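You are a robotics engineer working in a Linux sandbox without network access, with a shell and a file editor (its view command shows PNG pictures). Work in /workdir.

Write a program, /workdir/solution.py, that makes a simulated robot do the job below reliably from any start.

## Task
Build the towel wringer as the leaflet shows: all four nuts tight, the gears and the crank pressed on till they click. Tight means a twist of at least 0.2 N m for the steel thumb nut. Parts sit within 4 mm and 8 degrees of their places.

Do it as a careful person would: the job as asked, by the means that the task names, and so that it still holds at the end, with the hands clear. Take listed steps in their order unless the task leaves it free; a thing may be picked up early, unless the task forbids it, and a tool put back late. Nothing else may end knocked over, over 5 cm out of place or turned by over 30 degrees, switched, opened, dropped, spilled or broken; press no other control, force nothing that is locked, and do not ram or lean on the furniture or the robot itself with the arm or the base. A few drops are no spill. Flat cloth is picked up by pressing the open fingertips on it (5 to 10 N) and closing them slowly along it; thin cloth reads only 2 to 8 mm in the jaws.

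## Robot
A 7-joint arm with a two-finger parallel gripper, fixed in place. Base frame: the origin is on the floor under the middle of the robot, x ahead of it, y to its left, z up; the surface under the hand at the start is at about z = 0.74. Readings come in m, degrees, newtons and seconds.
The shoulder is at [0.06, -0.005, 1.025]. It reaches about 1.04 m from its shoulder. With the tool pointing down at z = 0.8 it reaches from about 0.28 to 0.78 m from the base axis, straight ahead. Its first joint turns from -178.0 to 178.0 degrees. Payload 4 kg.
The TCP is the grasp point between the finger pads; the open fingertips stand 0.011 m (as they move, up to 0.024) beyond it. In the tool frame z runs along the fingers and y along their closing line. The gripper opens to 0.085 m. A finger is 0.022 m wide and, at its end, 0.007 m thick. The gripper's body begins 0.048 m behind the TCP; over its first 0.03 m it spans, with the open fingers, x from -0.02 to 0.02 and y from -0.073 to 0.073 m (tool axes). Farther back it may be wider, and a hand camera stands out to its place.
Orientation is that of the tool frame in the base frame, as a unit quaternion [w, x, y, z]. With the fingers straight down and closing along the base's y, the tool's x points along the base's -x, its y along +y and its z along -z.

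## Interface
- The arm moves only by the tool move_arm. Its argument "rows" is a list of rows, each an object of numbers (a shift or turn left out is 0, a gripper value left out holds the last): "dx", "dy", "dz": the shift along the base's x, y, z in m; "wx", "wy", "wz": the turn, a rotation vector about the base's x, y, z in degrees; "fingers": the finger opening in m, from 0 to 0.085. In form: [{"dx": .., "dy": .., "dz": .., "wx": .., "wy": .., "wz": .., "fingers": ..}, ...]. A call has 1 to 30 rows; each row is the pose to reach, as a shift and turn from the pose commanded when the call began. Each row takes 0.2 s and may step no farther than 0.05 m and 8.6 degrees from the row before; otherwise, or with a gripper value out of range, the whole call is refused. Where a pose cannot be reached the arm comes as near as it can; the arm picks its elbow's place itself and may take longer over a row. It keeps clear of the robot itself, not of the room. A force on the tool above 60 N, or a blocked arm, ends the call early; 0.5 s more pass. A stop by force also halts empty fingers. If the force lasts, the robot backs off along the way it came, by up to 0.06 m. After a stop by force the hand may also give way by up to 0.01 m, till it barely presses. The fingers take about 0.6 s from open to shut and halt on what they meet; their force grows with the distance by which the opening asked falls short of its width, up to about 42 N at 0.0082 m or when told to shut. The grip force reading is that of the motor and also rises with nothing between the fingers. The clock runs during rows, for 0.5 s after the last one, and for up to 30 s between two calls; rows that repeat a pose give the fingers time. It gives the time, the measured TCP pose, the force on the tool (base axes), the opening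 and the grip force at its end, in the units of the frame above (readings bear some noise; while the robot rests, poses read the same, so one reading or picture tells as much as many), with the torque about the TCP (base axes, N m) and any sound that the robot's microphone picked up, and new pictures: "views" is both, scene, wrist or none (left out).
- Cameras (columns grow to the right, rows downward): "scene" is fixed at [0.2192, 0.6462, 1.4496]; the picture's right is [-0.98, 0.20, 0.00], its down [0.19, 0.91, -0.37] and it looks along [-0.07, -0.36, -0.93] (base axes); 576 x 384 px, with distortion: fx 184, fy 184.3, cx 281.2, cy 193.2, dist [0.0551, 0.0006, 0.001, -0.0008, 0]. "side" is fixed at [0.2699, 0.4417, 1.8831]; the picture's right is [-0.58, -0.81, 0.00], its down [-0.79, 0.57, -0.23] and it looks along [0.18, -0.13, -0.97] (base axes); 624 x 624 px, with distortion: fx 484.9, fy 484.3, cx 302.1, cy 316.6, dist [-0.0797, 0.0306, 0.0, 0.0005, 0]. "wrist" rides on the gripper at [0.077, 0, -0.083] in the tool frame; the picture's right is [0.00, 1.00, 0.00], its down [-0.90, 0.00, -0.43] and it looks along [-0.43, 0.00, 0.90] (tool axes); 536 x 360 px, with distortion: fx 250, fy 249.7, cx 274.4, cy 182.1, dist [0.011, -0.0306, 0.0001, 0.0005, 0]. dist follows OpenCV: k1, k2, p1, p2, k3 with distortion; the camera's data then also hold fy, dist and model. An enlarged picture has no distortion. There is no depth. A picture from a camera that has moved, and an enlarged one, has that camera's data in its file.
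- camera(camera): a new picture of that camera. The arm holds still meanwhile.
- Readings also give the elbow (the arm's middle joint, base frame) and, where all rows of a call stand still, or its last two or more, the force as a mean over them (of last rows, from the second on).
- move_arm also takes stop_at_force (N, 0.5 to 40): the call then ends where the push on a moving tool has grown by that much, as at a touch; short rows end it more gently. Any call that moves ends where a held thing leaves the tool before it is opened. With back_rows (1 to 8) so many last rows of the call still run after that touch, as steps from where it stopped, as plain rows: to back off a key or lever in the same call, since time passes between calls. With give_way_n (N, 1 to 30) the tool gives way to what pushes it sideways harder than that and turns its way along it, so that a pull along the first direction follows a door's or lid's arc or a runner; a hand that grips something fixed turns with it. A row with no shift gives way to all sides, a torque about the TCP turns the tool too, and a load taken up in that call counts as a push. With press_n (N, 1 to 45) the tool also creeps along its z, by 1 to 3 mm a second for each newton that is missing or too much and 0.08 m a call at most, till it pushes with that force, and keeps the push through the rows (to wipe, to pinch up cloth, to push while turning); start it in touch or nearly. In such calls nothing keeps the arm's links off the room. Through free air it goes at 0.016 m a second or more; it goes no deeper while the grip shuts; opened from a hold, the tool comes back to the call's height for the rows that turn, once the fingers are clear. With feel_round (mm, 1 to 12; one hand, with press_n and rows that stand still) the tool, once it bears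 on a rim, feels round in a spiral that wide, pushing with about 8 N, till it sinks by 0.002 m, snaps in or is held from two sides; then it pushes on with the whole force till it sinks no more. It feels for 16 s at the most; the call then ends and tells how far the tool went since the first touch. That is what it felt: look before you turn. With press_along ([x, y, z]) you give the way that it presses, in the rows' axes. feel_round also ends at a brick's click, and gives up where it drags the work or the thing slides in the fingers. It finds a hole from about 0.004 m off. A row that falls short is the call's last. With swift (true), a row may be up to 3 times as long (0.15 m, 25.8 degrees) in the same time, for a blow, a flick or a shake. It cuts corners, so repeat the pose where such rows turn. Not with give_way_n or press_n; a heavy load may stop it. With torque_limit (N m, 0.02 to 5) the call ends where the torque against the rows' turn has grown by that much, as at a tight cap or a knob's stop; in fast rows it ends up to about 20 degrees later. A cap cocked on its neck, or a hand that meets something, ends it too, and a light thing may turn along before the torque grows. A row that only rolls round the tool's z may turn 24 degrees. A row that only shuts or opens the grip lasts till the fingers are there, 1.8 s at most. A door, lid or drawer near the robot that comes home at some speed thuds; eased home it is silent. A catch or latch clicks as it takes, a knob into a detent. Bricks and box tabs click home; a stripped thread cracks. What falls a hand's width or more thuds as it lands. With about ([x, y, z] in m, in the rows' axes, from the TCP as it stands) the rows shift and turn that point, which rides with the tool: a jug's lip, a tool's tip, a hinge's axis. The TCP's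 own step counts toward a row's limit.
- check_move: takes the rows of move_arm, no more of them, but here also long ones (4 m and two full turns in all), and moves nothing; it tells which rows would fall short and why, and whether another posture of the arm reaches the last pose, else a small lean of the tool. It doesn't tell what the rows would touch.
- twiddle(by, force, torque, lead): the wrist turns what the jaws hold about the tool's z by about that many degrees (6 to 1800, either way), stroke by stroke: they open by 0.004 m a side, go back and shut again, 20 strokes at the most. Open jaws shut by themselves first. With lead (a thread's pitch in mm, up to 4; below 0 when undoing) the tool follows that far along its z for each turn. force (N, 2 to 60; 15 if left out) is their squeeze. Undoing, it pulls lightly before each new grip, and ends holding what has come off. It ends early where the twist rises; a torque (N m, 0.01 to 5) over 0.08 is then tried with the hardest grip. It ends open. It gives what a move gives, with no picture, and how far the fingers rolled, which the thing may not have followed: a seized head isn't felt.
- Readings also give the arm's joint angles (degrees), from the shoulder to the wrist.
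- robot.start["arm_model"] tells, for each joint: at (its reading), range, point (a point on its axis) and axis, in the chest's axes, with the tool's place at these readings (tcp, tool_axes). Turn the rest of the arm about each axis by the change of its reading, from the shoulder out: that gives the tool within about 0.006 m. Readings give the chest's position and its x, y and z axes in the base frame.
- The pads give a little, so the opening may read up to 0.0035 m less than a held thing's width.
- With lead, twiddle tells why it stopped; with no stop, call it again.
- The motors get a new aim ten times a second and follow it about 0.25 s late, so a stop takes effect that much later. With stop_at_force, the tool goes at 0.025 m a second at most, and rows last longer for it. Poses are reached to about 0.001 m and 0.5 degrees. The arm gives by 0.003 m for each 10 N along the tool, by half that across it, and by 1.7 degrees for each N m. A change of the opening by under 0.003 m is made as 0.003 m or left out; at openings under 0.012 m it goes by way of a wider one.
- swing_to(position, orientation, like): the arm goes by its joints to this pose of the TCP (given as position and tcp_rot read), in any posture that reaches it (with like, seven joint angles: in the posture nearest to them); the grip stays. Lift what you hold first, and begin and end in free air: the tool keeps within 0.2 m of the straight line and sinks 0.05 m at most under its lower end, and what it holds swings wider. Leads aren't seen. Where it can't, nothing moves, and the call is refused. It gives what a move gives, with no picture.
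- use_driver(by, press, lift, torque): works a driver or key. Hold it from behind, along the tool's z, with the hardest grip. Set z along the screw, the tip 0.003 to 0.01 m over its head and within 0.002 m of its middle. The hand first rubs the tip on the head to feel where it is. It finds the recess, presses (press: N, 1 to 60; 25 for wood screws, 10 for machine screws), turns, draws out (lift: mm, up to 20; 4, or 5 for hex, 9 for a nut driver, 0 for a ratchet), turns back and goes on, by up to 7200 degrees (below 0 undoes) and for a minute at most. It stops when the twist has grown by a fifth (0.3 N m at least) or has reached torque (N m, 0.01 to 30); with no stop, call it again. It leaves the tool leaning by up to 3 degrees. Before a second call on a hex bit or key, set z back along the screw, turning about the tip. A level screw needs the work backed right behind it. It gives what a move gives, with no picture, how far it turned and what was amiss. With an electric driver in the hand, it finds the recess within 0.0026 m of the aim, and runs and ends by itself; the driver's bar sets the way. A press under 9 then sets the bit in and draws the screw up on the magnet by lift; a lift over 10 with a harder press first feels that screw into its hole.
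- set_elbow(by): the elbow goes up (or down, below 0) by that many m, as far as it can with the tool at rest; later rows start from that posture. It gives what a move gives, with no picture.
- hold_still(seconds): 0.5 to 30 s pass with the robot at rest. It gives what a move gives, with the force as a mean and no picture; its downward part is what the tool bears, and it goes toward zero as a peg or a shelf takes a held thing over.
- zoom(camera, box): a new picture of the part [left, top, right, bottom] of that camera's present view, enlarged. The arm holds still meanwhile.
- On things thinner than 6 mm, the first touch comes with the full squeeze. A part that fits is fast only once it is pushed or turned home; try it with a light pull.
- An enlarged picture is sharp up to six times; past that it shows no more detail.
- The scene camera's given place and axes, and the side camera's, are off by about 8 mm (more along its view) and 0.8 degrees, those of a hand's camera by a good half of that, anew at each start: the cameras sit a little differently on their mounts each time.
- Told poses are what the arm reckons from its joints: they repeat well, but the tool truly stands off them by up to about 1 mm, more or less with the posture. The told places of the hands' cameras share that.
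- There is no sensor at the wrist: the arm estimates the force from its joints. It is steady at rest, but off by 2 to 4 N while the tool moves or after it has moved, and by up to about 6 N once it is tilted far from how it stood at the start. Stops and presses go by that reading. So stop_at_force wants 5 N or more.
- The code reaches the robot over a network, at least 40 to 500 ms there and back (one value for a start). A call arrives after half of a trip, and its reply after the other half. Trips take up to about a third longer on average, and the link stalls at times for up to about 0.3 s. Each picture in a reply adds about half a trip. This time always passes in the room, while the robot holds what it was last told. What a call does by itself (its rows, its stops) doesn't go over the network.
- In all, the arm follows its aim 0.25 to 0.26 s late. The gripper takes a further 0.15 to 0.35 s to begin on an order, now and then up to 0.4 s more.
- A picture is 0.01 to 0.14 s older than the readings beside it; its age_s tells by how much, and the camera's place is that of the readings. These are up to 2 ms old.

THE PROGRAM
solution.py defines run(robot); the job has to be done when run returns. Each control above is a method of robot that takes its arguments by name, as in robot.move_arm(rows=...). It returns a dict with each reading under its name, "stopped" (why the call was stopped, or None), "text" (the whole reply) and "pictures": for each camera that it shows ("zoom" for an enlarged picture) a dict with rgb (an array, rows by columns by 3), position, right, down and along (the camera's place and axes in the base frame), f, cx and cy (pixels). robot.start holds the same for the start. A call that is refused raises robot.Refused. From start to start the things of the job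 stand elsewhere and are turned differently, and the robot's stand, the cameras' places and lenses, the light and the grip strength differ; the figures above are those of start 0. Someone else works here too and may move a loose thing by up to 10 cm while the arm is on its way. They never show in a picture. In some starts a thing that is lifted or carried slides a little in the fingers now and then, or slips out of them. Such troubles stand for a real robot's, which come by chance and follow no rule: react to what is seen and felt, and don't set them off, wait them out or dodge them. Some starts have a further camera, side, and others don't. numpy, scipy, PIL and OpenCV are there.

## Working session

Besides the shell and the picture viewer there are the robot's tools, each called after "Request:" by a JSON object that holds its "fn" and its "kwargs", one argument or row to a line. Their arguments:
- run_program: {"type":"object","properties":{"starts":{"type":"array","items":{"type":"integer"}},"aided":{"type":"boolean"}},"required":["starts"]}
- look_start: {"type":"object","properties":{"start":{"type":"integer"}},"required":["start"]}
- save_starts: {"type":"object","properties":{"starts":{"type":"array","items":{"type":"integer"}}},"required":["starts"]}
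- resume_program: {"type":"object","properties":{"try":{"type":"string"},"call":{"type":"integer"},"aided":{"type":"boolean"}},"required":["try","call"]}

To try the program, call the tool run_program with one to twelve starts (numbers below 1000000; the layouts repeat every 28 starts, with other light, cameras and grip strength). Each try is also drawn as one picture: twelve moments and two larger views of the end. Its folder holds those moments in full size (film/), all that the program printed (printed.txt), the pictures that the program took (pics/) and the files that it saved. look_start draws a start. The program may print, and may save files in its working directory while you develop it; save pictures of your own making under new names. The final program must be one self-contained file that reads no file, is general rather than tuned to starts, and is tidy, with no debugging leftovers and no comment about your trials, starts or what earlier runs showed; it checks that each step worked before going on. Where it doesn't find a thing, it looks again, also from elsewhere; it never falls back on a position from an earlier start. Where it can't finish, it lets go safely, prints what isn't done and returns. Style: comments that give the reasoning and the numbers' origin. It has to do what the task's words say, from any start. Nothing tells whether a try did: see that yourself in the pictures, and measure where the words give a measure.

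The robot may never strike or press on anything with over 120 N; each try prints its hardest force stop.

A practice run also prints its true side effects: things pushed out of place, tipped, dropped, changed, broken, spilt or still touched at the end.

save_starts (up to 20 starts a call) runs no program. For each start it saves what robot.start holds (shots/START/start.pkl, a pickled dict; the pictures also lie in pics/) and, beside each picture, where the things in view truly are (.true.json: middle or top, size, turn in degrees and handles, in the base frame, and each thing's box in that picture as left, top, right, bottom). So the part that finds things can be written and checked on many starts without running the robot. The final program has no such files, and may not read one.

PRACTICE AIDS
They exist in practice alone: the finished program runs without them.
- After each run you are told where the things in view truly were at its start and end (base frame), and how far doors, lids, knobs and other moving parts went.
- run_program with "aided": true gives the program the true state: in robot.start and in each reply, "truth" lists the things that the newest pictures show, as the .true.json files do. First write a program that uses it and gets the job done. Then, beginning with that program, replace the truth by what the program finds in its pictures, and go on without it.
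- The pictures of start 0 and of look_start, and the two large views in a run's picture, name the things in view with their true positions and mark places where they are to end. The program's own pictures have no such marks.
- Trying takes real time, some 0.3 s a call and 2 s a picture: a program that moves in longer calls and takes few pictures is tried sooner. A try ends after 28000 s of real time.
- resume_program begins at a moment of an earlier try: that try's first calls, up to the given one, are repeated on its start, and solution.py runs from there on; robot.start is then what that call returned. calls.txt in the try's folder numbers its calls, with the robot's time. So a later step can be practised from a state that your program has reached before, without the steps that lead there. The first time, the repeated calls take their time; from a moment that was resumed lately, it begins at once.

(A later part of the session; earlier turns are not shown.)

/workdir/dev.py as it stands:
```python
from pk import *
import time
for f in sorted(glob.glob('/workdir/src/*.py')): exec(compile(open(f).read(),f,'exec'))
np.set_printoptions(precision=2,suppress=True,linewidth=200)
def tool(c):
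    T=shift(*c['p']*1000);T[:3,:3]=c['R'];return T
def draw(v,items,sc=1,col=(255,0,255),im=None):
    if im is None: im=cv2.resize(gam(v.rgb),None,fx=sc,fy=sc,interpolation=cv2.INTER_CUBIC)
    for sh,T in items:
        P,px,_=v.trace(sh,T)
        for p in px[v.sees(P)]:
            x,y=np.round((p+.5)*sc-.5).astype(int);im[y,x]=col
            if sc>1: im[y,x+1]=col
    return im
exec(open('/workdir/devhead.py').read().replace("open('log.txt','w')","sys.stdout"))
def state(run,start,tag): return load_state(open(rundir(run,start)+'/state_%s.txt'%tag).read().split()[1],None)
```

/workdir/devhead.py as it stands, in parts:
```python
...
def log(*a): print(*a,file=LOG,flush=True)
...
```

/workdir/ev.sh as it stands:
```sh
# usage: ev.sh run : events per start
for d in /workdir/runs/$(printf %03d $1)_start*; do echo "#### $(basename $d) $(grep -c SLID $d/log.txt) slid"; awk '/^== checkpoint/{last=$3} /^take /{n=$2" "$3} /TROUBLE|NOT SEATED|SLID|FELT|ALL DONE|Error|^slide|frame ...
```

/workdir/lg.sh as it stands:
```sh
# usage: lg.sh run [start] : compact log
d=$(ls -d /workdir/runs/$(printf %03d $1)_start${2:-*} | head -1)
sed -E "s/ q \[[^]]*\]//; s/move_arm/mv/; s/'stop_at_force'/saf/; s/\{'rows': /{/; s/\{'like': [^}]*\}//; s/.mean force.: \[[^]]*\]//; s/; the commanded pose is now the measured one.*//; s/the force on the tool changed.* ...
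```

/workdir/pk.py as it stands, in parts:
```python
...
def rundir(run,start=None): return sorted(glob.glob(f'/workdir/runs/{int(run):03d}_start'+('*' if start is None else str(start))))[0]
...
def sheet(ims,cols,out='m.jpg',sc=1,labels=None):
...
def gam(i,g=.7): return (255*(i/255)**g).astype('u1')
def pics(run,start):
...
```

View /workdir/runs/068_start172/film.png

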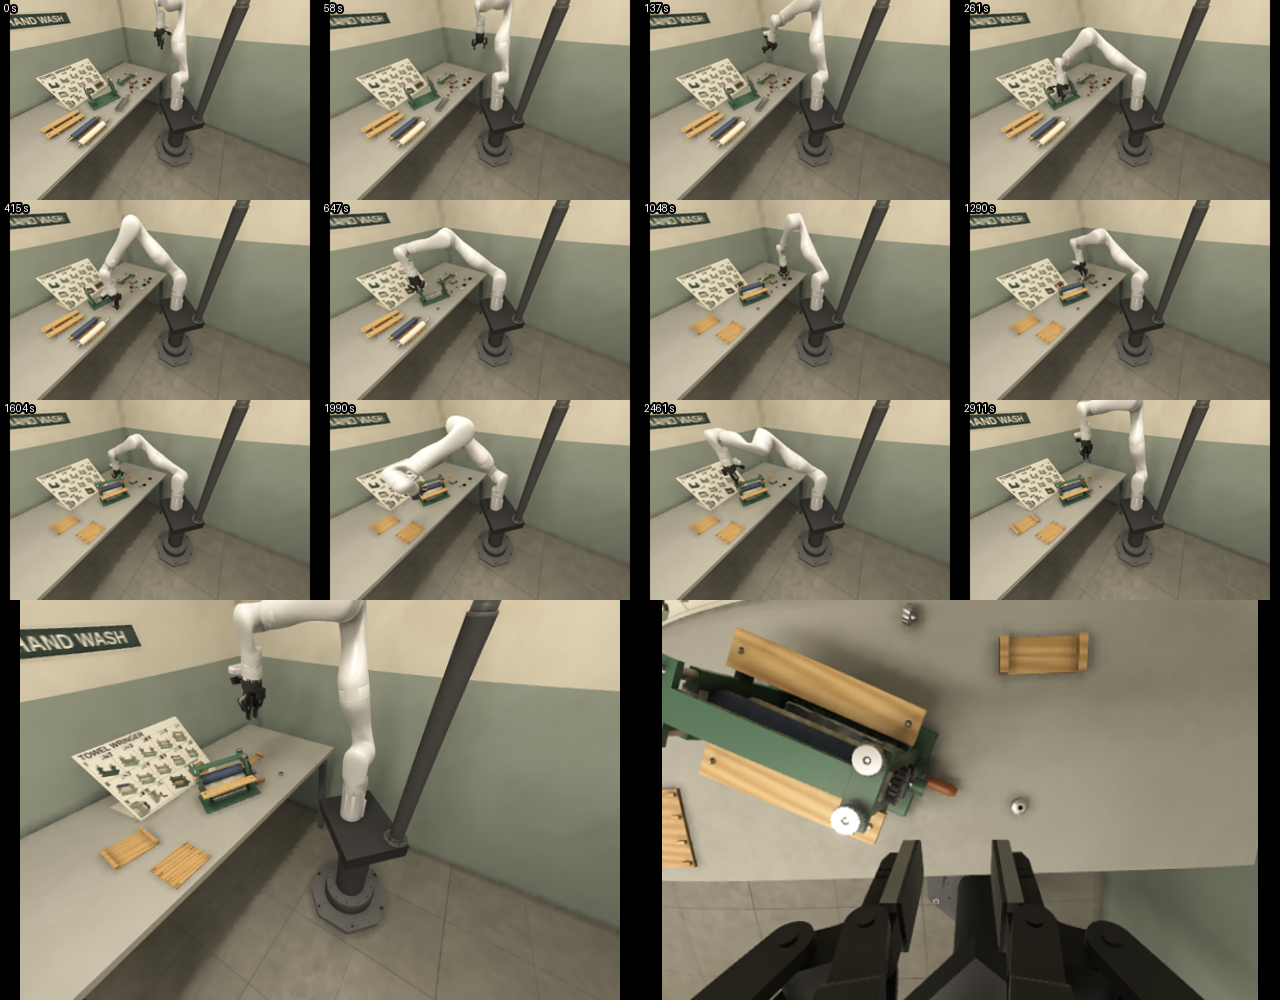

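Request:
{"fn": "run_program", "kwargs": {
  "starts": [188,189,190,191,192,193,194,195,196,197,198,199]
}}

```text
start 188: the program ran to its end; ended at 2164 s after 835 calls; force stops 0; side effects: none; picture: runs/069_start188/film.png
truly, at the start (base frame, m): wringer frame middle [0.36, 0.544, 0.841], turned -45.0 degrees; drip pan middle [0.187, 0.47, 0.751], turned -12.0 degrees; bearing block middle [0.284, 0.303, 0.753], turned -111.0 degrees; pressure saddle middle [0.667, 0.562, 0.752], turned -86.0 degrees; coil spring middle [0.514, 0.454, 0.753], turned 125.0 degrees; bearing block middle [0.555, 0.181, 0.753], turned -168.0 degrees; pressure saddle middle [0.579, 0.521, 0.752], turned -150.0 degrees; coil spring middle [0.602, 0.26, 0.753], turned 2.0 degrees; lower roller middle [0.011, 0.626, 0.768], turned -114.0 degrees; upper roller middle [0.037, 0.702, 0.768], turned -115.0 degrees; feed board middle [0.145, 0.765, 0.762], turned -53.0 degrees; feed board middle [0.205, 0.81, 0.762], turned -53.0 degrees; bridge middle [0.636, 0.362, 0.762], turned -41.0 degrees; steel thumb nut middle [0.592, 0.141, 0.747], turned 106.0 degrees; steel thumb nut middle [0.642, 0.048, 0.747], turned 167.0 degrees; steel thumb nut middle [0.449, 0.239, 0.747], turned -133.0 degrees
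truly, at the end (base frame, m): wringer frame middle [0.34, 0.533, 0.841], turned -34.0 degrees; drip pan middle [0.34, 0.533, 0.763], turned -34.0 degrees; bearing block middle [0.257, 0.589, 0.818], turned -34.0 degrees; pressure saddle middle [0.257, 0.59, 0.89], turned -34.0 degrees; coil spring middle [0.257, 0.59, 0.905], turned 172.0 degrees; bearing block middle [0.423, 0.477, 0.818], turned 146.0 degrees; pressure saddle middle [0.423, 0.477, 0.89], turned 146.0 degrees; coil spring middle [0.423, 0.477, 0.905], turned 19.0 degrees; lower roller middle [0.351, 0.525, 0.823], turned -124.0 degrees; upper roller middle [0.344, 0.531, 0.866], turned -124.0 degrees; feed board middle [0.378, 0.589, 0.839], turned -34.0 degrees; feed board middle [0.303, 0.478, 0.839], turned -34.0 degrees; bridge middle [0.34, 0.534, 0.924], turned -34.0 degrees; steel thumb nut middle [0.408, 0.454, 0.935], turned 157.0 degrees; steel thumb nut middle [0.439, 0.5, 0.935], turned -138.0 degrees; steel thumb nut middle [0.273, 0.612, 0.935], turned -136.0 degrees

start 189: the program ran to its end; ended at 1802 s after 771 calls; force stops 0; side effects: none; picture: runs/069_start189/film.png
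truly, at the start (base frame, m): wringer frame middle [0.328, 0.439, 0.841], turned -45.0 degrees; drip pan middle [0.201, 0.344, 0.751], turned -58.0 degrees; bearing block middle [0.553, 0.423, 0.753], turned -51.0 degrees; pressure saddle middle [0.39, 0.586, 0.752], turned 81.0 degrees; coil spring middle [0.579, 0.186, 0.753], turned -93.0 degrees; bearing block middle [0.468, 0.161, 0.753], turned -100.0 degrees; pressure saddle middle [0.492, 0.035, 0.752], turned -174.0 degrees; coil spring middle [0.387, 0.144, 0.753], turned 163.0 degrees; lower roller middle [0.019, 0.525, 0.768], turned -138.0 degrees; upper roller middle [0.073, 0.586, 0.768], turned -138.0 degrees; feed board middle [0.147, 0.678, 0.762], turned -64.0 degrees; feed board middle [0.215, 0.711, 0.762], turned -64.0 degrees; bridge middle [0.655, 0.271, 0.762], turned -41.0 degrees; steel thumb nut middle [0.573, 0.496, 0.747], turned -84.0 degrees; steel thumb nut middle [0.417, 0.25, 0.747], turned 141.0 degrees; steel thumb nut middle [0.309, 0.176, 0.747], turned -136.0 degrees
truly, at the end (base frame, m): wringer frame middle [0.328, 0.44, 0.841], turned -45.0 degrees; drip pan middle [0.328, 0.44, 0.763], turned 136.0 degrees; bearing block middle [0.399, 0.37, 0.818], turned -45.0 degrees; pressure saddle middle [0.256, 0.51, 0.89], turned 135.0 degrees; coil spring middle [0.399, 0.37, 0.905], turned -98.0 degrees; bearing block middle [0.256, 0.51, 0.818], turned -45.0 degrees; pressure saddle middle [0.399, 0.37, 0.89], turned -44.0 degrees; coil spring middle [0.256, 0.51, 0.905], turned 179.0 degrees; lower roller middle [0.337, 0.43, 0.823], turned -134.0 degrees; upper roller middle [0.331, 0.437, 0.866], turned -135.0 degrees; feed board middle [0.282, 0.393, 0.839], turned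 -45.0 degrees; feed board middle [0.374, 0.487, 0.839], turned -45.0 degrees; bridge middle [0.328, 0.441, 0.924], turned -45.0 degrees; steel thumb nut middle [0.276, 0.53, 0.935], turned -69.0 degrees; steel thumb nut middle [0.379, 0.349, 0.935], turned 121.0 degrees; steel thumb nut middle [0.237, 0.49, 0.935], turned -126.0 degrees

start 190: the program ran to its end; ended at 2428 s after 864 calls; force stops 0; side effects: none; picture: runs/069_start190/film.png
truly, at the start (base frame, m): wringer frame middle [0.616, 0.237, 0.841], turned -82.0 degrees; drip pan middle [0.424, 0.237, 0.751], turned -95.0 degrees; bearing block middle [0.545, -0.105, 0.753], turned -167.0 degrees; pressure saddle middle [0.416, -0.085, 0.752], turned 158.0 degrees; coil spring middle [0.582, -0.197, 0.753], turned -2.0 degrees; bearing block middle [0.453, -0.255, 0.753], turned 61.0 degrees; pressure saddle middle [0.753, 0.186, 0.752], turned -93.0 degrees; coil spring middle [0.785, 0.084, 0.753], turned -150.0 degrees; lower roller middle [0.44, 0.504, 0.768], turned -174.0 degrees; upper roller middle [0.519, 0.52, 0.768], turned -175.0 degrees; feed board middle [0.662, 0.519, 0.762], turned -88.0 degrees; feed board middle [0.738, 0.522, 0.762], turned -88.0 degrees; bridge middle [0.715, -0.1, 0.762], turned -90.0 degrees; steel thumb nut middle [0.642, 0.067, 0.747], turned 134.0 degrees; steel thumb nut middle [0.614, 0.014, 0.747], turned -39.0 degrees; steel thumb nut middle [0.924, 0.04, 0.747], turned -128.0 degrees
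truly, at the end (base frame, m): wringer frame middle [0.616, 0.237, 0.841], turned -82.0 degrees; drip pan middle [0.617, 0.239, 0.763], turned 98.0 degrees; bearing block middle [0.63, 0.139, 0.818], turned -82.0 degrees; pressure saddle middle [0.63, 0.139, 0.89], turned 98.0 degrees; coil spring middle [0.63, 0.139, 0.905], turned 41.0 degrees; bearing block middle [0.602, 0.337, 0.818], turned 98.0 degrees; pressure saddle middle [0.603, 0.337, 0.89], turned -82.0 degrees; coil spring middle [0.603, 0.337, 0.905], turned -140.0 degrees; lower roller middle [0.617, 0.224, 0.823], turned -172.0 degrees; upper roller middle [0.617, 0.233, 0.866], turned -172.0 degrees; feed board middle [0.682, 0.247, 0.839], turned -82.0 degrees; feed board middle [0.55, 0.228, 0.839], turned -82.0 degrees; bridge middle [0.616, 0.237, 0.924], turned 98.0 degrees; steel thumb nut middle [0.63, 0.34, 0.935], turned -148.0 degrees; steel thumb nut middle [0.657, 0.142, 0.935], turned -56.0 degrees; steel thumb nut middle [0.574, 0.333, 0.935], turned 26.0 degrees

start 191: the program ran to its end; ended at 2454 s after 918 calls; force stops 0; side effects: none; picture: runs/069_start191/film.png
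truly, at the start (base frame, m): wringer frame middle [0.653, 0.145, 0.841], turned 93.0 degrees; drip pan middle [0.459, 0.178, 0.751], turned -20.0 degrees; bearing block middle [0.579, -0.271, 0.753], turned 123.0 degrees; pressure saddle middle [0.485, 0.006, 0.752], turned -65.0 degrees; coil spring middle [0.487, -0.438, 0.753], turned -25.0 degrees; bearing block middle [0.632, -0.029, 0.753], turned -107.0 degrees; pressure saddle middle [0.564, -0.121, 0.752], turned -110.0 degrees; coil spring middle [0.572, -0.192, 0.753], turned 105.0 degrees; lower roller middle [0.417, 0.447, 0.768], turned 171.0 degrees; upper roller middle [0.498, 0.442, 0.768], turned 170.0 degrees; feed board middle [0.612, 0.424, 0.762], turned -81.0 degrees; feed board middle [0.687, 0.437, 0.762], turned -81.0 degrees; bridge middle [0.665, -0.2, 0.762], turned -90.0 degrees; steel thumb nut middle [0.728, -0.072, 0.747], turned 55.0 degrees; steel thumb nut middle [0.378, -0.297, 0.747], turned -180.0 degrees; steel thumb nut middle [0.474, 0.094, 0.747], turned -14.0 degrees
truly, at the end (base frame, m): wringer frame middle [0.653, 0.145, 0.841], turned 93.0 degrees; drip pan middle [0.653, 0.146, 0.763], turned -88.0 degrees; bearing block middle [0.658, 0.046, 0.818], turned 93.0 degrees; pressure saddle middle [0.649, 0.245, 0.89], turned -87.0 degrees; coil spring middle [0.658, 0.046, 0.905], turned -3.0 degrees; bearing block middle [0.648, 0.245, 0.818], turned 93.0 degrees; pressure saddle middle [0.658, 0.046, 0.89], turned -87.0 degrees; coil spring middle [0.649, 0.245, 0.905], turned -109.0 degrees; lower roller middle [0.653, 0.132, 0.823], turned -177.0 degrees; upper roller middle [0.654, 0.141, 0.866], turned -177.0 degrees; feed board middle [0.719, 0.148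, 0.839], turned -88.0 degrees; feed board middle [0.587, 0.142, 0.839], turned -88.0 degrees; bridge middle [0.653, 0.144, 0.924], turned 93.0 degrees; steel thumb nut middle [0.686, 0.046, 0.935], turned 59.0 degrees; steel thumb nut middle [0.63, 0.044, 0.935], turned -126.0 degrees; steel thumb nut middle [0.621, 0.244, 0.935], turned -13.0 degrees

start 192: the program ran to its end; ended at 2024 s after 831 calls; force stops 0; side effects: none; picture: runs/069_start192/film.png
truly, at the start (base frame, m): wringer frame middle [0.618, 0.221, 0.841], turned 4.0 degrees; drip pan middle [0.42, 0.155, 0.751], turned -95.0 degrees; bearing block middle [0.85, 0.017, 0.753], turned 79.0 degrees; pressure saddle middle [0.695, 0.06, 0.752], turned -30.0 degrees; coil spring middle [0.606, 0.074, 0.753], turned -156.0 degrees; bearing block middle [0.538, -0.069, 0.753], turned 95.0 degrees; pressure saddle middle [0.348, -0.065, 0.752], turned -136.0 degrees; coil spring middle [0.396, -0.13, 0.753], turned 4.0 degrees; lower roller middle [0.397, 0.559, 0.768], turned 173.0 degrees; upper roller middle [0.478, 0.557, 0.768], turned 172.0 degrees; feed board middle [0.644, 0.508, 0.762], turned -88.0 degrees; feed board middle [0.72, 0.51, 0.762], turned -88.0 degrees; bridge middle [0.643, -0.093, 0.762], turned -84.0 degrees; steel thumb nut middle [0.446, -0.275, 0.747], turned -123.0 degrees; steel thumb nut middle [0.502, -0.28, 0.747], turned -160.0 degrees; steel thumb nut middle [0.497, 0.096, 0.747], turned 179.0 degrees
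truly, at the end (base frame, m): wringer frame middle [0.554, 0.243, 0.841], turned -11.0 degrees; drip pan middle [0.555, 0.244, 0.763], turned -11.0 degrees; bearing block middle [0.653, 0.224, 0.818], turned 169.0 degrees; pressure saddle middle [0.456, 0.263, 0.89], turned -11.0 degrees; coil spring middle [0.456, 0.263, 0.905], turned -159.0 degrees; bearing block middle [0.456, 0.263, 0.818], turned 169.0 degrees; pressure saddle middle [0.653, 0.224, 0.89], turned 169.0 degrees; coil spring middle [0.653, 0.224, 0.905], turned -68.0 degrees; lower roller middle [0.541, 0.247, 0.823], turned 79.0 degrees; upper roller middle [0.55, 0.244, 0.866], turned 79.0 degrees; feed board middle [0.542, 0.178, 0.839], turned 169.0 degrees; feed board middle [0.567, 0.308, 0.839], turned 169.0 degrees; bridge middle [0.554, 0.243, 0.924], turned -11.0 degrees; steel thumb nut middle [0.462, 0.29, 0.935], turned -99.0 degrees; steel thumb nut middle [0.451, 0.235, 0.935], turned -151.0 degrees; steel thumb nut middle [0.658, 0.251, 0.935], turned 132.0 degrees

start 193: the program ran to its end; ended at 1931 s after 798 calls; force stops 0; side effects: none; picture: runs/069_start193/film.png
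truly, at the start (base frame, m): wringer frame middle [0.573, 0.187, 0.841], turned -91.0 degrees; drip pan middle [0.4, 0.236, 0.751], turned -108.0 degrees; bearing block middle [0.477, -0.14, 0.753], turned -39.0 degrees; pressure saddle middle [0.431, 0.051, 0.752], turned -115.0 degrees; coil spring middle [0.739, -0.053, 0.753], turned -159.0 degrees; bearing block middle [0.73, 0.205, 0.753], turned 110.0 degrees; pressure saddle middle [0.396, -0.109, 0.752], turned 29.0 degrees; coil spring middle [0.514, 0.019, 0.753], turned -81.0 degrees; lower roller middle [0.369, 0.507, 0.768], turned -174.0 degrees; upper roller middle [0.448, 0.524, 0.768], turned -174.0 degrees; feed board middle [0.639, 0.511, 0.762], turned -57.0 degrees; feed board middle [0.703, 0.553, 0.762], turned -57.0 degrees; bridge middle [0.636, -0.077, 0.762], turned -92.0 degrees; steel thumb nut middle [0.712, 0.05, 0.747], turned 84.0 degrees; steel thumb nut middle [0.672, -0.291, 0.747], turned 163.0 degrees; steel thumb nut middle [0.736, -0.105, 0.747], turned -4.0 degrees
truly, at the end (base frame, m): wringer frame middle [0.573, 0.188, 0.841], turned -91.0 degrees; drip pan middle [0.573, 0.187, 0.763], turned 89.0 degrees; bearing block middle [0.571, 0.088, 0.818], turned -91.0 degrees; pressure saddle middle [0.575, 0.288, 0.89], turned -91.0 degrees; coil spring middle [0.57, 0.089, 0.905], turned -170.0 degrees; bearing block middle [0.575, 0.288, 0.818], turned 89.0 degrees; pressure saddle middle [0.571, 0.088, 0.89], turned 89.0 degrees; coil spring middle [0.575, 0.288, 0.905], turned 168.0 degrees; lower roller middle [0.572, 0.173, 0.823], turned 179.0 degrees; upper roller middle [0.574, 0.183, 0.866], turned 179.0 degrees; feed board middle [0.64, 0.186, 0.839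], turned -91.0 degrees; feed board middle [0.507, 0.19, 0.839], turned 89.0 degrees; bridge middle [0.573, 0.188, 0.924], turned 88.0 degrees; steel thumb nut middle [0.603, 0.287, 0.935], turned 76.0 degrees; steel thumb nut middle [0.599, 0.087, 0.935], turned -162.0 degrees; steel thumb nut middle [0.543, 0.088, 0.935], turned 29.0 degrees

start 194: the program ran to its end; ended at 1962 s after 803 calls; force stops 0; side effects: none; picture: runs/069_start194/film.png
truly, at the start (base frame, m): wringer frame middle [0.503, 0.093, 0.841], turned -92.0 degrees; drip pan middle [0.352, 0.093, 0.751], turned -87.0 degrees; bearing block middle [0.546, -0.446, 0.753], turned -106.0 degrees; pressure saddle middle [0.331, -0.244, 0.752], turned -72.0 degrees; coil spring middle [0.485, -0.069, 0.753], turned 155.0 degrees; bearing block middle [0.412, -0.097, 0.753], turned 33.0 degrees; pressure saddle middle [0.475, -0.403, 0.752], turned -67.0 degrees; coil spring middle [0.307, -0.387, 0.753], turned -80.0 degrees; lower roller middle [0.35, 0.385, 0.768], turned 161.0 degrees; upper roller middle [0.429, 0.367, 0.768], turned 160.0 degrees; feed board middle [0.537, 0.37, 0.762], turned -90.0 degrees; feed board middle [0.613, 0.37, 0.762], turned -90.0 degrees; bridge middle [0.645, -0.269, 0.762], turned -94.0 degrees; steel thumb nut middle [0.555, -0.139, 0.747], turned 75.0 degrees; steel thumb nut middle [0.459, -0.187, 0.747], turned 35.0 degrees; steel thumb nut middle [0.315, -0.045, 0.747], turned 164.0 degrees
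truly, at the end (base frame, m): wringer frame middle [0.503, 0.093, 0.841], turned -92.0 degrees; drip pan middle [0.504, 0.092, 0.763], turned 88.0 degrees; bearing block middle [0.498, -0.007, 0.818], turned -92.0 degrees; pressure saddle middle [0.507, 0.193, 0.89], turned -92.0 degrees; coil spring middle [0.506, 0.193, 0.905], turned 22.0 degrees; bearing block middle [0.506, 0.193, 0.818], turned 88.0 degrees; pressure saddle middle [0.498, -0.007, 0.89], turned -92.0 degrees; coil spring middle [0.498, -0.008, 0.905], turned -53.0 degrees; lower roller middle [0.501, 0.079, 0.823], turned 178.0 degrees; upper roller middle [0.503, 0.088, 0.866], turned 178.0 degrees; feed board middle [0.569, 0.089, 0.839], turned -93.0 degrees; feed board middle [0.437, 0.095, 0.839], turned -93.0 degrees; bridge middle [0.503, 0.092, 0.924], turned 88.0 degrees; steel thumb nut middle [0.471, -0.006, 0.935], turned 48.0 degrees; steel thumb nut middle [0.535, 0.191, 0.935], turned 92.0 degrees; steel thumb nut middle [0.479, 0.194, 0.935], turned -80.0 degrees

start 195: the program ran to its end; ended at 1899 s after 818 calls; force stops 0; side effects: none; picture: runs/069_start195/film.png
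truly, at the start (base frame, m): wringer frame middle [0.518, 0.196, 0.841], turned -94.0 degrees; drip pan middle [0.33, 0.254, 0.751], turned -77.0 degrees; bearing block middle [0.417, 0.02, 0.753], turned -172.0 degrees; pressure saddle middle [0.485, -0.173, 0.752], turned 153.0 degrees; coil spring middle [0.354, -0.041, 0.753], turned -31.0 degrees; bearing block middle [0.36, 0.101, 0.753], turned -136.0 degrees; pressure saddle middle [0.685, 0.143, 0.752], turned 12.0 degrees; coil spring middle [0.319, 0.027, 0.753], turned 11.0 degrees; lower roller middle [0.338, 0.509, 0.768], turned -164.0 degrees; upper roller middle [0.413, 0.539, 0.768], turned -165.0 degrees; feed board middle [0.595, 0.553, 0.762], turned -99.0 degrees; feed board middle [0.67, 0.541, 0.762], turned -99.0 degrees; bridge middle [0.631, -0.088, 0.762], turned -79.0 degrees; steel thumb nut middle [0.453, -0.093, 0.747], turned 69.0 degrees; steel thumb nut middle [0.332, -0.103, 0.747], turned -144.0 degrees; steel thumb nut middle [0.306, -0.279, 0.747], turned -44.0 degrees
truly, at the end (base frame, m): wringer frame middle [0.518, 0.196, 0.841], turned -94.0 degrees; drip pan middle [0.518, 0.196, 0.763], turned 86.0 degrees; bearing block middle [0.511, 0.097, 0.818], turned -94.0 degrees; pressure saddle middle [0.525, 0.296, 0.89], turned 86.0 degrees; coil spring middle [0.51, 0.096, 0.905], turned -35.0 degrees; bearing block middle [0.525, 0.296, 0.818], turned -94.0 degrees; pressure saddle middle [0.511, 0.097, 0.89], turned -94.0 degrees; coil spring middle [0.525, 0.296, 0.905], turned 167.0 degrees; lower roller middle [0.516, 0.183, 0.823], turned 176.0 degrees; upper roller middle [0.518, 0.192, 0.866], turned 176.0 degrees; feed board middle [0.584, 0.192, 0.839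], turned -94.0 degrees; feed board middle [0.452, 0.201, 0.839], turned -94.0 degrees; bridge middle [0.518, 0.196, 0.924], turned 86.0 degrees; steel thumb nut middle [0.539, 0.094, 0.935], turned 64.0 degrees; steel thumb nut middle [0.497, 0.298, 0.935], turned -142.0 degrees; steel thumb nut middle [0.553, 0.294, 0.935], turned 0.0 degrees

start 196: the program ran to its end; ended at 3224 s after 1170 calls; force stops 0; side effects: none; picture: runs/069_start196/film.png
truly, at the start (base frame, m): wringer frame middle [0.519, 0.271, 0.841], turned -86.0 degrees; drip pan middle [0.367, 0.27, 0.751], turned -93.0 degrees; bearing block middle [0.7, 0.202, 0.753], turned -109.0 degrees; pressure saddle middle [0.469, -0.231, 0.752], turned -8.0 degrees; coil spring middle [0.813, 0.032, 0.753], turned -100.0 degrees; bearing block middle [0.567, -0.268, 0.753], turned 157.0 degrees; pressure saddle middle [0.545, -0.018, 0.752], turned -16.0 degrees; coil spring middle [0.44, -0.183, 0.753], turned 49.0 degrees; lower roller middle [0.4, 0.602, 0.768], turned 167.0 degrees; upper roller middle [0.48, 0.591, 0.768], turned 166.0 degrees; feed board middle [0.581, 0.591, 0.762], turned -93.0 degrees; feed board middle [0.657, 0.587, 0.762], turned -93.0 degrees; bridge middle [0.665, -0.05, 0.762], turned -90.0 degrees; steel thumb nut middle [0.46, -0.055, 0.747], turned 31.0 degrees; steel thumb nut middle [0.724, 0.028, 0.747], turned 6.0 degrees; steel thumb nut middle [0.411, 0.021, 0.747], turned 117.0 degrees
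truly, at the end (base frame, m): wringer frame middle [0.519, 0.271, 0.841], turned -86.0 degrees; drip pan middle [0.519, 0.271, 0.763], turned 94.0 degrees; bearing block middle [0.512, 0.371, 0.818], turned -86.0 degrees; pressure saddle middle [0.513, 0.371, 0.89], turned 94.0 degrees; coil spring middle [0.513, 0.371, 0.905], turned -107.0 degrees; bearing block middle [0.526, 0.172, 0.818], turned -86.0 degrees; pressure saddle middle [0.526, 0.172, 0.89], turned -86.0 degrees; coil spring middle [0.526, 0.171, 0.905], turned 124.0 degrees; lower roller middle [0.52, 0.257, 0.823], turned -176.0 degrees; upper roller middle [0.52, 0.267, 0.866], turned -176.0 degrees; feed board middle [0.585, 0.276, 0.839], turned -86.0 degrees; feed board middle [0.454, 0.267, 0.839], turned -86.0 degrees; bridge middle [0.52, 0.271, 0.924], turned 94.0 degrees; steel thumb nut middle [0.484, 0.369, 0.935], turned 3.0 degrees; steel thumb nut middle [0.54, 0.372, 0.935], turned -41.0 degrees; steel thumb nut middle [0.498, 0.169, 0.935], turned 124.0 degrees

start 197: the program ran to its end; ended at 2242 s after 803 calls; force stops 0; side effects: none; picture: runs/069_start197/film.png
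truly, at the start (base frame, m): wringer frame middle [0.653, 0.197, 0.841], turned -100.0 degrees; drip pan middle [0.443, 0.13, 0.751], turned 92.0 degrees; bearing block middle [0.447, -0.086, 0.753], turned 38.0 degrees; pressure saddle middle [0.544, -0.209, 0.752], turned -74.0 degrees; coil spring middle [0.505, 0.118, 0.753], turned 175.0 degrees; bearing block middle [0.525, -0.165, 0.753], turned -99.0 degrees; pressure saddle middle [0.718, -0.267, 0.752], turned -70.0 degrees; coil spring middle [0.36, -0.096, 0.753], turned 146.0 degrees; lower roller middle [0.436, 0.471, 0.768], turned -177.0 degrees; upper roller middle [0.516, 0.483, 0.768], turned -178.0 degrees; feed board middle [0.656, 0.473, 0.762], turned -72.0 degrees; feed board middle [0.728, 0.497, 0.762], turned -72.0 degrees; bridge middle [0.675, -0.105, 0.762], turned -86.0 degrees; steel thumb nut middle [0.496, -0.02, 0.747], turned -152.0 degrees; steel thumb nut middle [0.558, -0.016, 0.747], turned -68.0 degrees; steel thumb nut middle [0.509, -0.086, 0.747], turned -120.0 degrees
truly, at the end (base frame, m): wringer frame middle [0.621, 0.209, 0.841], turned -83.0 degrees; drip pan middle [0.621, 0.21, 0.763], turned 97.0 degrees; bearing block middle [0.633, 0.11, 0.818], turned 97.0 degrees; pressure saddle middle [0.633, 0.11, 0.89], turned -83.0 degrees; coil spring middle [0.609, 0.308, 0.905], turned 110.0 degrees; bearing block middle [0.609, 0.309, 0.818], turned -83.0 degrees; pressure saddle middle [0.609, 0.308, 0.89], turned -83.0 degrees; coil spring middle [0.632, 0.11, 0.905], turned 153.0 degrees; lower roller middle [0.622, 0.196, 0.823], turned -173.0 degrees; upper roller middle [0.622, 0.205, 0.866], turned -173.0 degrees; feed board middle [0.687, 0.217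, 0.839], turned -83.0 degrees; feed board middle [0.556, 0.201, 0.839], turned -83.0 degrees; bridge middle [0.621, 0.209, 0.924], turned 97.0 degrees; steel thumb nut middle [0.581, 0.305, 0.935], turned -154.0 degrees; steel thumb nut middle [0.605, 0.106, 0.935], turned -54.0 degrees; steel thumb nut middle [0.637, 0.311, 0.935], turned -76.0 degrees

start 198: the program ran to its end; ended at 2288 s after 883 calls; force stops 0; side effects: none; picture: runs/069_start198/film.png
truly, at the start (base frame, m): wringer frame middle [0.301, 0.555, 0.841], turned -45.0 degrees; drip pan middle [0.199, 0.414, 0.751], turned 160.0 degrees; bearing block middle [0.717, 0.194, 0.753], turned -61.0 degrees; pressure saddle middle [0.558, 0.214, 0.752], turned -8.0 degrees; coil spring middle [0.5, 0.386, 0.753], turned -23.0 degrees; bearing block middle [0.399, 0.415, 0.753], turned -123.0 degrees; pressure saddle middle [0.78, 0.331, 0.752], turned 167.0 degrees; coil spring middle [0.307, 0.256, 0.753], turned -116.0 degrees; lower roller middle [-0.004, 0.651, 0.768], turned -146.0 degrees; upper roller middle [0.058, 0.702, 0.768], turned -147.0 degrees; feed board middle [0.138, 0.823, 0.762], turned -63.0 degrees; feed board middle [0.206, 0.857, 0.762], turned -63.0 degrees; bridge middle [0.6, 0.456, 0.762], turned -53.0 degrees; steel thumb nut middle [0.426, 0.631, 0.747], turned 48.0 degrees; steel thumb nut middle [0.469, 0.428, 0.747], turned -69.0 degrees; steel thumb nut middle [0.6, 0.275, 0.747], turned -35.0 degrees
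truly, at the end (base frame, m): wringer frame middle [0.281, 0.544, 0.841], turned -34.0 degrees; drip pan middle [0.281, 0.544, 0.763], turned 145.0 degrees; bearing block middle [0.363, 0.488, 0.818], turned -35.0 degrees; pressure saddle middle [0.363, 0.487, 0.89], turned -34.0 degrees; coil spring middle [0.364, 0.488, 0.905], turned 23.0 degrees; bearing block middle [0.199, 0.601, 0.818], turned -35.0 degrees; pressure saddle middle [0.198, 0.601, 0.89], turned 145.0 degrees; coil spring middle [0.199, 0.601, 0.905], turned -90.0 degrees; lower roller middle [0.293, 0.537, 0.823], turned -125.0 degrees; upper roller middle [0.284, 0.541, 0.866], turned 55.0 degrees; feed board middle [0.318, 0.599, 0.839], turned -34.0 degrees; feed board middle [0.244, 0.489, 0.839], turned -34.0 degrees; bridge middle [0.281, 0.544, 0.924], turned -35.0 degrees; steel thumb nut middle [0.183, 0.577, 0.935], turned -110.0 degrees; steel thumb nut middle [0.348, 0.464, 0.935], turned -66.0 degrees; steel thumb nut middle [0.38, 0.51, 0.935], turned -49.0 degrees

start 199: the program ran to its end; ended at 1984 s after 849 calls; force stops 0; side effects: none; picture: runs/069_start199/film.png
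truly, at the start (base frame, m): wringer frame middle [0.662, -0.239, 0.841], turned 148.0 degrees; drip pan middle [0.444, -0.145, 0.751], turned 63.0 degrees; bearing block middle [0.657, -0.472, 0.753], turned 62.0 degrees; pressure saddle middle [0.478, -0.356, 0.752], turned 35.0 degrees; coil spring middle [0.268, -0.53, 0.753], turned 114.0 degrees; bearing block middle [0.417, -0.392, 0.753], turned 55.0 degrees; pressure saddle middle [0.356, -0.268, 0.752], turned -144.0 degrees; coil spring middle [0.614, -0.435, 0.753], turned 0.0 degrees; lower roller middle [0.698, 0.117, 0.768], turned 135.0 degrees; upper roller middle [0.761, 0.067, 0.768], turned 135.0 degrees; feed board middle [0.89, -0.04, 0.762], turned -111.0 degrees; feed board middle [0.961, -0.066, 0.762], turned -111.0 degrees; bridge middle [0.47, -0.535, 0.762], turned -116.0 degrees; steel thumb nut middle [0.305, -0.468, 0.747], turned 179.0 degrees; steel thumb nut middle [0.455, -0.264, 0.747], turned 103.0 degrees; steel thumb nut middle [0.318, -0.689, 0.747], turned 121.0 degrees
truly, at the end (base frame, m): wringer frame middle [0.582, -0.145, 0.841], turned 128.0 degrees; drip pan middle [0.583, -0.145, 0.763], turned -52.0 degrees; bearing block middle [0.644, -0.224, 0.818], turned 128.0 degrees; pressure saddle middle [0.521, -0.066, 0.89], turned 128.0 degrees; coil spring middle [0.521, -0.066, 0.905], turned -148.0 degrees; bearing block middle [0.521, -0.066, 0.818], turned 128.0 degrees; pressure saddle middle [0.643, -0.225, 0.89], turned -52.0 degrees; coil spring middle [0.644, -0.224, 0.905], turned 89.0 degrees; lower roller middle [0.574, -0.134, 0.823], turned 38.0 degrees; upper roller middle [0.579, -0.142, 0.866], turned 37.0 degrees; feed board middle [0.53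, -0.186, 0.839], turned -52.0 degrees; feed board middle [0.634, -0.105, 0.839], turned 128.0 degrees; bridge middle [0.581, -0.145, 0.924], turned -52.0 degrees; steel thumb nut middle [0.498, -0.083, 0.935], turned -115.0 degrees; steel thumb nut middle [0.543, -0.049, 0.935], turned 95.0 degrees; steel thumb nut middle [0.665, -0.207, 0.935], turned 142.0 degrees
```

```bash
cd /workdir; rm -rf src_069; cp -r src src_069; sh ev.sh 69 | grep -vE 'SLID$|REFUSED|frame again|\) slide|TROUBLE a LEFT|gear.*FELT|pan.*FELT' | cut -c1-150
```

```text
#### 069_start188 0 slid
  275 >handy (bearing block) TROUBLE it was no longer where it had been seen
  1306 >s18 (crank 2.5) ALL DONE
#### 069_start189 0 slid
  1213 >s18 (crank 1.8) ALL DONE
#### 069_start190 1 slid
  1072 >s14 (thumb nut) #682 swing_to LEFT THE TOOL THUD
  1350 >s18 (crank 1.6) ALL DONE
#### 069_start191 3 slid
  226 >handy (bearing block) TROUBLE it was no longer where it had been seen
  678 >s9 (spring 0.1) #403 swing_to LEFT THE TOOL THUD
  747 >s9 (spring 5.7) TROUBLE it has slid too far in the fingers
  811 >s9 (spring 6.9) TROUBLE it has slid too far in the fingers
  862 >s9 (spring 6.9) FELT to 0.5
  1360 >s17 (crank 4.7) #858 move_arm LEFT THE TOOL
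  1459 >s18 (crank 2.2) ALL DONE
#### 069_start192 2 slid
  1199 >s17 (crank 5.9) #771 move_arm LEFT THE TOOL THUD
  1298 >s18 (crank 2.4) ALL DONE
#### 069_start193 0 slid
  917 >s13 (thumb nut) TROUBLE it was no longer where it had been seen
  1257 >s18 (crank 2.4) ALL DONE
#### 069_start194 0 slid
  1252 >s17 (crank 1.9) FELT to -1.0
  1265 >s18 (crank 1.9) ALL DONE
#### 069_start195 0 slid
  288 >s1 (bearing block) TROUBLE it was no longer where it had been seen
  1280 >s18 (crank 1.5) ALL DONE
#### 069_start196 1 slid
  229 >handy (bearing block) TROUBLE it was no longer where it had been seen
  297 >s1 (bearing block) #174 move_arm LEFT THE TOOL THUD
  819 >s11 (thumb nut) #483 move_arm LEFT THE TOOL
  939 >s12 (thumb nut) #569 swing_to LEFT THE TOOL THUD
  1060 >s13 (thumb nut) #656 move_arm LEFT THE TOOL
  1164 >s13 (thumb nut) #721 move_arm LEFT THE TOOL
  1381 >s14 (thumb nut) #869 move_arm LEFT THE TOOL
  1417 >s14 (thumb nut) #891 move_arm LEFT THE TOOL
  1492 >s14 (thumb nut) #938 swing_to LEFT THE TOOL
  1544 >s14 (thumb nut) FELT to 8.1
  1669 >s16 (gear 2.4) #1055 move_arm LEFT THE TOOL
  1672 >s16 (gear 2.4) TROUBLE the fingers read 0 mm, not 44
  1759 >s17 (crank 4.6) #1108 swing_to LEFT THE TOOL
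  1860 >s18 (crank 1.9) ALL DONE
#### 069_start197 0 slid
  1260 >s18 (crank 1.8) ALL DONE
#### 069_start198 1 slid
  1024 >s14 (thumb nut) #654 move_arm LEFT THE TOOL
  1209 >s16 (gear 2.2) #777 swing_to LEFT THE TOOL THUD
  1387 >s18 (crank 1.7) ALL DONE
#### 069_start199 0 slid
  1333 >s18 (crank 4.0) ALL DONE
```

```bash
cd /workdir && W=140 sh lg.sh 69 196 > d1.txt; for n in 819 1060 1164 1381 1417 1492; do head -$n d1.txt | grep '^take' | tail -1; head -$n d1.txt | grep '^gripped' | tail -1; sed -n "$((n-2)),${n}p" d1.txt | grep -v ' pic '; echo; done; W=140 sh lg.sh 69 191 | sed -n '700,865p' | grep -E '^(take|gripped|hold|SLID|TROUBLE|stopover|lie)'
```

```text
take thumb nut 0.1 [723.2 28.65 747.92] [ 0. 0. 28.41] [ 0. 0. -1.] 14.0 0
gripped thumb nut 24.0 [-0.13 0.33 0.06]
hold [ 0.1 -0. 0. ] [ 0. 0.3 -0. ] 0.76 [ 0.2 -0. 0. ] [ 0. -11.4 0. ] 0.43
 #483 mv {21, saf: 15} t 1193.1 [700.2 48. 833.6] F [1.8, -1.2, 2.2] w 0.0 31.0 stopped in row 3: the held thing left the tool

take thumb nut 3.4 [742.89 70.94 747.92] [ 0. 13.8 -11.3] [ 0. -0.71 0.71] 14.0 0
gripped thumb nut 26.0 [-0.91 -0.16 -0.22]
 #654 mv {3} t 1703.2 [739.5 57.7 840.2] F [2.5, -2.8, 0.8] w 26.0 43.0 
 #655 swing_to t 1713.1 [ 506.4 -114. 840.4] F [2.1, -3.2, -0.1] w 26.0 42.6 
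 #656 mv {5, saf: 15} t 1714.8 [ 505.4 -114.6 817. ] F [1.5, -3.4, 0.6] w 0.0 33.1 stopped in row 3: the held thing left the tool

take thumb nut 0.1 [ 548.45 -178.09 747.92] [ 0. 0. 28.41] [ 0. 0. -1.] 14.0 0
gripped thumb nut 26.0 [-0.27 0.38 -0.36]
 #720 mv {5, saf: 20} t 1884.1 [ 548.8 -178.2 776.1] F [0.5, -2.4, 1.5] w 26.0 42.4 
feel [0. 0. 8.] left 0.0
 #721 mv {3, saf: 15} t 1886.7 [ 548.2 -178.2 806.6] F [1.0, -0.6, 0.9] w 0.0 33.9 stopped in row 3: the held thing left the tool

take thumb nut 3.9 [ 492.17 -155.36 752.82] [ 0. -19.41 24.21] [ 0. 0.87 -0.5 ] 14.0 0
gripped thumb nut 24.0 [ 0.38 -0.05 -0.17]
 #868 mv {5, saf: 20} t 2362.7 [ 485.6 -173. 779.4] F [0.3, -2.2, 0.5] w 24.0 43.0 
feel [0. 0. 8.] left 0.3
 #869 mv {3, saf: 15} t 2364.3 [ 485.3 -173.4 801.8] F [0.6, -1.4, 1.2] w 0.0 34.3 stopped in row 2: the held thing left the tool

take thumb nut 3.8 [ 482.4 -177.51 747.92] [ 0. 13.8 -11.3] [ 0. -0.71 0.71] 14.0 0
gripped thumb nut 24.0 [ 0.03 0.57 -0.13]
 #890 mv {5, saf: 20} t 2434.9 [ 489.6 -166.1 774. ] F [-1.1, -0.9, -0.1] w 24.0 42.8 
feel [0. 0. 8.] left 0.3
 #891 mv {3, saf: 15} t 2436.4 [ 489.5 -165.9 793.7] F [-1.0, -0.1, 1.6] w 0.0 34.6 stopped in row 2: the held thing left the tool

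take thumb nut 3.5 [ 501.12 -127.35 752.82] [ 0. 13.8 30.3] [ 0. -0.71 -0.71] 14.0 0
gripped thumb nut 24.0 [ 0.68 0.19 -0.64]
route 1 70.0
 #937 mv {2} t 2568.8 [ 506.9 -104.4 810.3] F [-0.1, -1.0, -0.2] w 24.0 42.6 
 #938 swing_to t 2577.4 [ 508.6 -110.5 810.1] F [0.3, -1.3, 0.5] w 0.0 34.6 the held thing left the tool

lie [0.48 0.48 0.44 0.44 0.43 0.43 0.42 0.41] 0.4220131944961 [ -1. -0. 0. 749.02]
lie [0.42 0.42 0.41 0.41 0.39 0.38 0.37 0.37] 0.30780632283818904 [ -1. 0. 0. 749.02]
lie [0.38 0.38 0.38 0.38 0.38 0.38 0.37 0.37] 0.3073786671836855 [ -1. 0. -0.03 760.03]
take spring 5.7 [756.11 -62.64 749.02] [ 0. 20.52 18.5 ] [ 0. -0.97 -0.26] 14.0 0
gripped spring 16.400000000000002 [-0.31 0.65 -0.09]
hold [-0.2 -0.1 0.1] [-0. -0.1 -0.1] 0.51 [-1.1 0.1 4.7] [ 0. -26.7 -0. ] 0.65
hold [-0.3 0.2 -0.9] [-0. 0. 0.] 0.27 [ 0.3 -0. 3.1] [-0. 23.6 0. ] 0.51
SLID
TROUBLE it has slid too far in the fingers
lie [0.51 0.51 0.46 0.43 0.42 0.42 0.42 0.41] 0.4644887861410096 [ -1. -0. -0. 749.02]
lie [0.5 0.5 0.45 0.45 0.45 0.42 0.42 0.42] 0.44912212199640206 [ -1. -0. -0. 749.02]
take spring 6.9 [431.35 280.41 749.02] [ 0. -20.52 18.5 ] [ 0. 0.97 -0.26] 14.0 0
gripped spring 16.8 [0.48 0.36 0.54]
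hold [-0.1 -0.2 0. ] [-0. 0.1 -0. ] 0.46 [ 0.3 -0.2 2.6] [ 0. -16.1 -0.1] 0.56
hold [-0.4 -0.2 -1.4] [-0. -0. 0.] 0.21 [-0.1 0.3 2.8] [ 0. 7.6 -0. ] 0.57
SLID
TROUBLE it has slid too far in the fingers
take spring 6.9 [431.5 280.61 749.02] [ 0. -20.52 18.5 ] [ 0. 0.97 -0.26] 14.0 0
gripped spring 16.8 [-0.93 0.43 0.2 ]
hold [ 0.6 -0.1 -0.2] [-0.1 0.2 -0.4] 0.57 [-0.5 -0.2 11.5] [ 0. -14.8 -0. ] 0.63
hold [0.1 0.1 0.6] [-0.3 0.1 0. ] 0.43 [-0.1 -0.4 2.2] [ 0.1 18.4 -0. ] 0.49
hold [ 0. -0. 0.] [-0. -0. 0.] 0.00 [ 0. -0.1 2.2] [ 0. 20.3 -0. ] 0.39
SLID
```

```bash
cd /workdir && cat > t.py <<'E'
exec(open('dev.py').read())
P=pics(69,191);L=open(rundir(69,191)+'/log.txt').read().split('\n')
ns=[int(L[k-1].split()[-1]) for k in range(700,865) if L[k].startswith('hold')]
sheet([gam(P[n]['rgb']) for n in ns],4,sc=.7,labels=ns)
E
python t.py;W=120 sh lg.sh 69 191 | sed -n '746,762p' | grep -v ' pic '
```

```text
frame [0.12 0.03] [-0.01] 0.76 63
TROUBLE it has slid too far in the fingers
 #442 mv {1} t 1099.7 [628.9 244.5 933.1] F [1.0, 2.3, 2.1] w 16.4 39.3 {}
route 1 250.0000000000001
 #443 mv {4} t 1101.7 [628.9 244.3 991.6] F [-0.8, 1.7, -0.9] w 16.4 40.1 
 #444 swing_to t 1112.8 [538.5 43.2 966. ] F [-1.5, 1.9, 0.1] w 16.4 39.2 
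 #445 swing_to t 1116.8 [462.8 115.7 938.7] F [-1.5, 0.4, 2.2] w 16.4 39.9 
 #446 swing_to t 1120.4 [434. 266.8 990.2] F [-0.6, 1.4, -0.4] w 16.4 39.5 
 #447 mv {14, saf: 15} t 1129.0 [433.6 267.6 800.9] F [-0.8, 0.9, 1.8] w 16.4 39.0 
 #448 mv {3, saf: 15} t 1131.0 [434.5 268. 781. ] F [-1.5, 1.2, 2.8] w 16.4 39.9 
 #449 mv {8, saf: 7} t 1133.8 [434.9 268.2 774.6] F [-1.5, 1.0, 2.4] w 16.4 39.8 stopped in row 8: touch
 #450 mv {6, saf: 7} t 1135.6 [434.9 268.2 774.6] F [-1.4, 1.3, 1.6] w 16.4 40.1 stopped in row 5: touch
feel [ -0. -0. -10.5] left 4.2
 #451 mv {1} t 1137.0 [434.9 268.2 774.5] F [-1.2, 1.3, 1.7] w 25.5 0.1 {}
 #452 mv {4, saf: 15} t 1139.7 [434.8 268.5 814.1] F [-1.7, 0.2, 0.5] w 25.5 0.1 
close_up spring [424.18 267.61 749.02] [2.55 4.87 0. ] [ 0. -0. 3.64] 0.32 0.69
```

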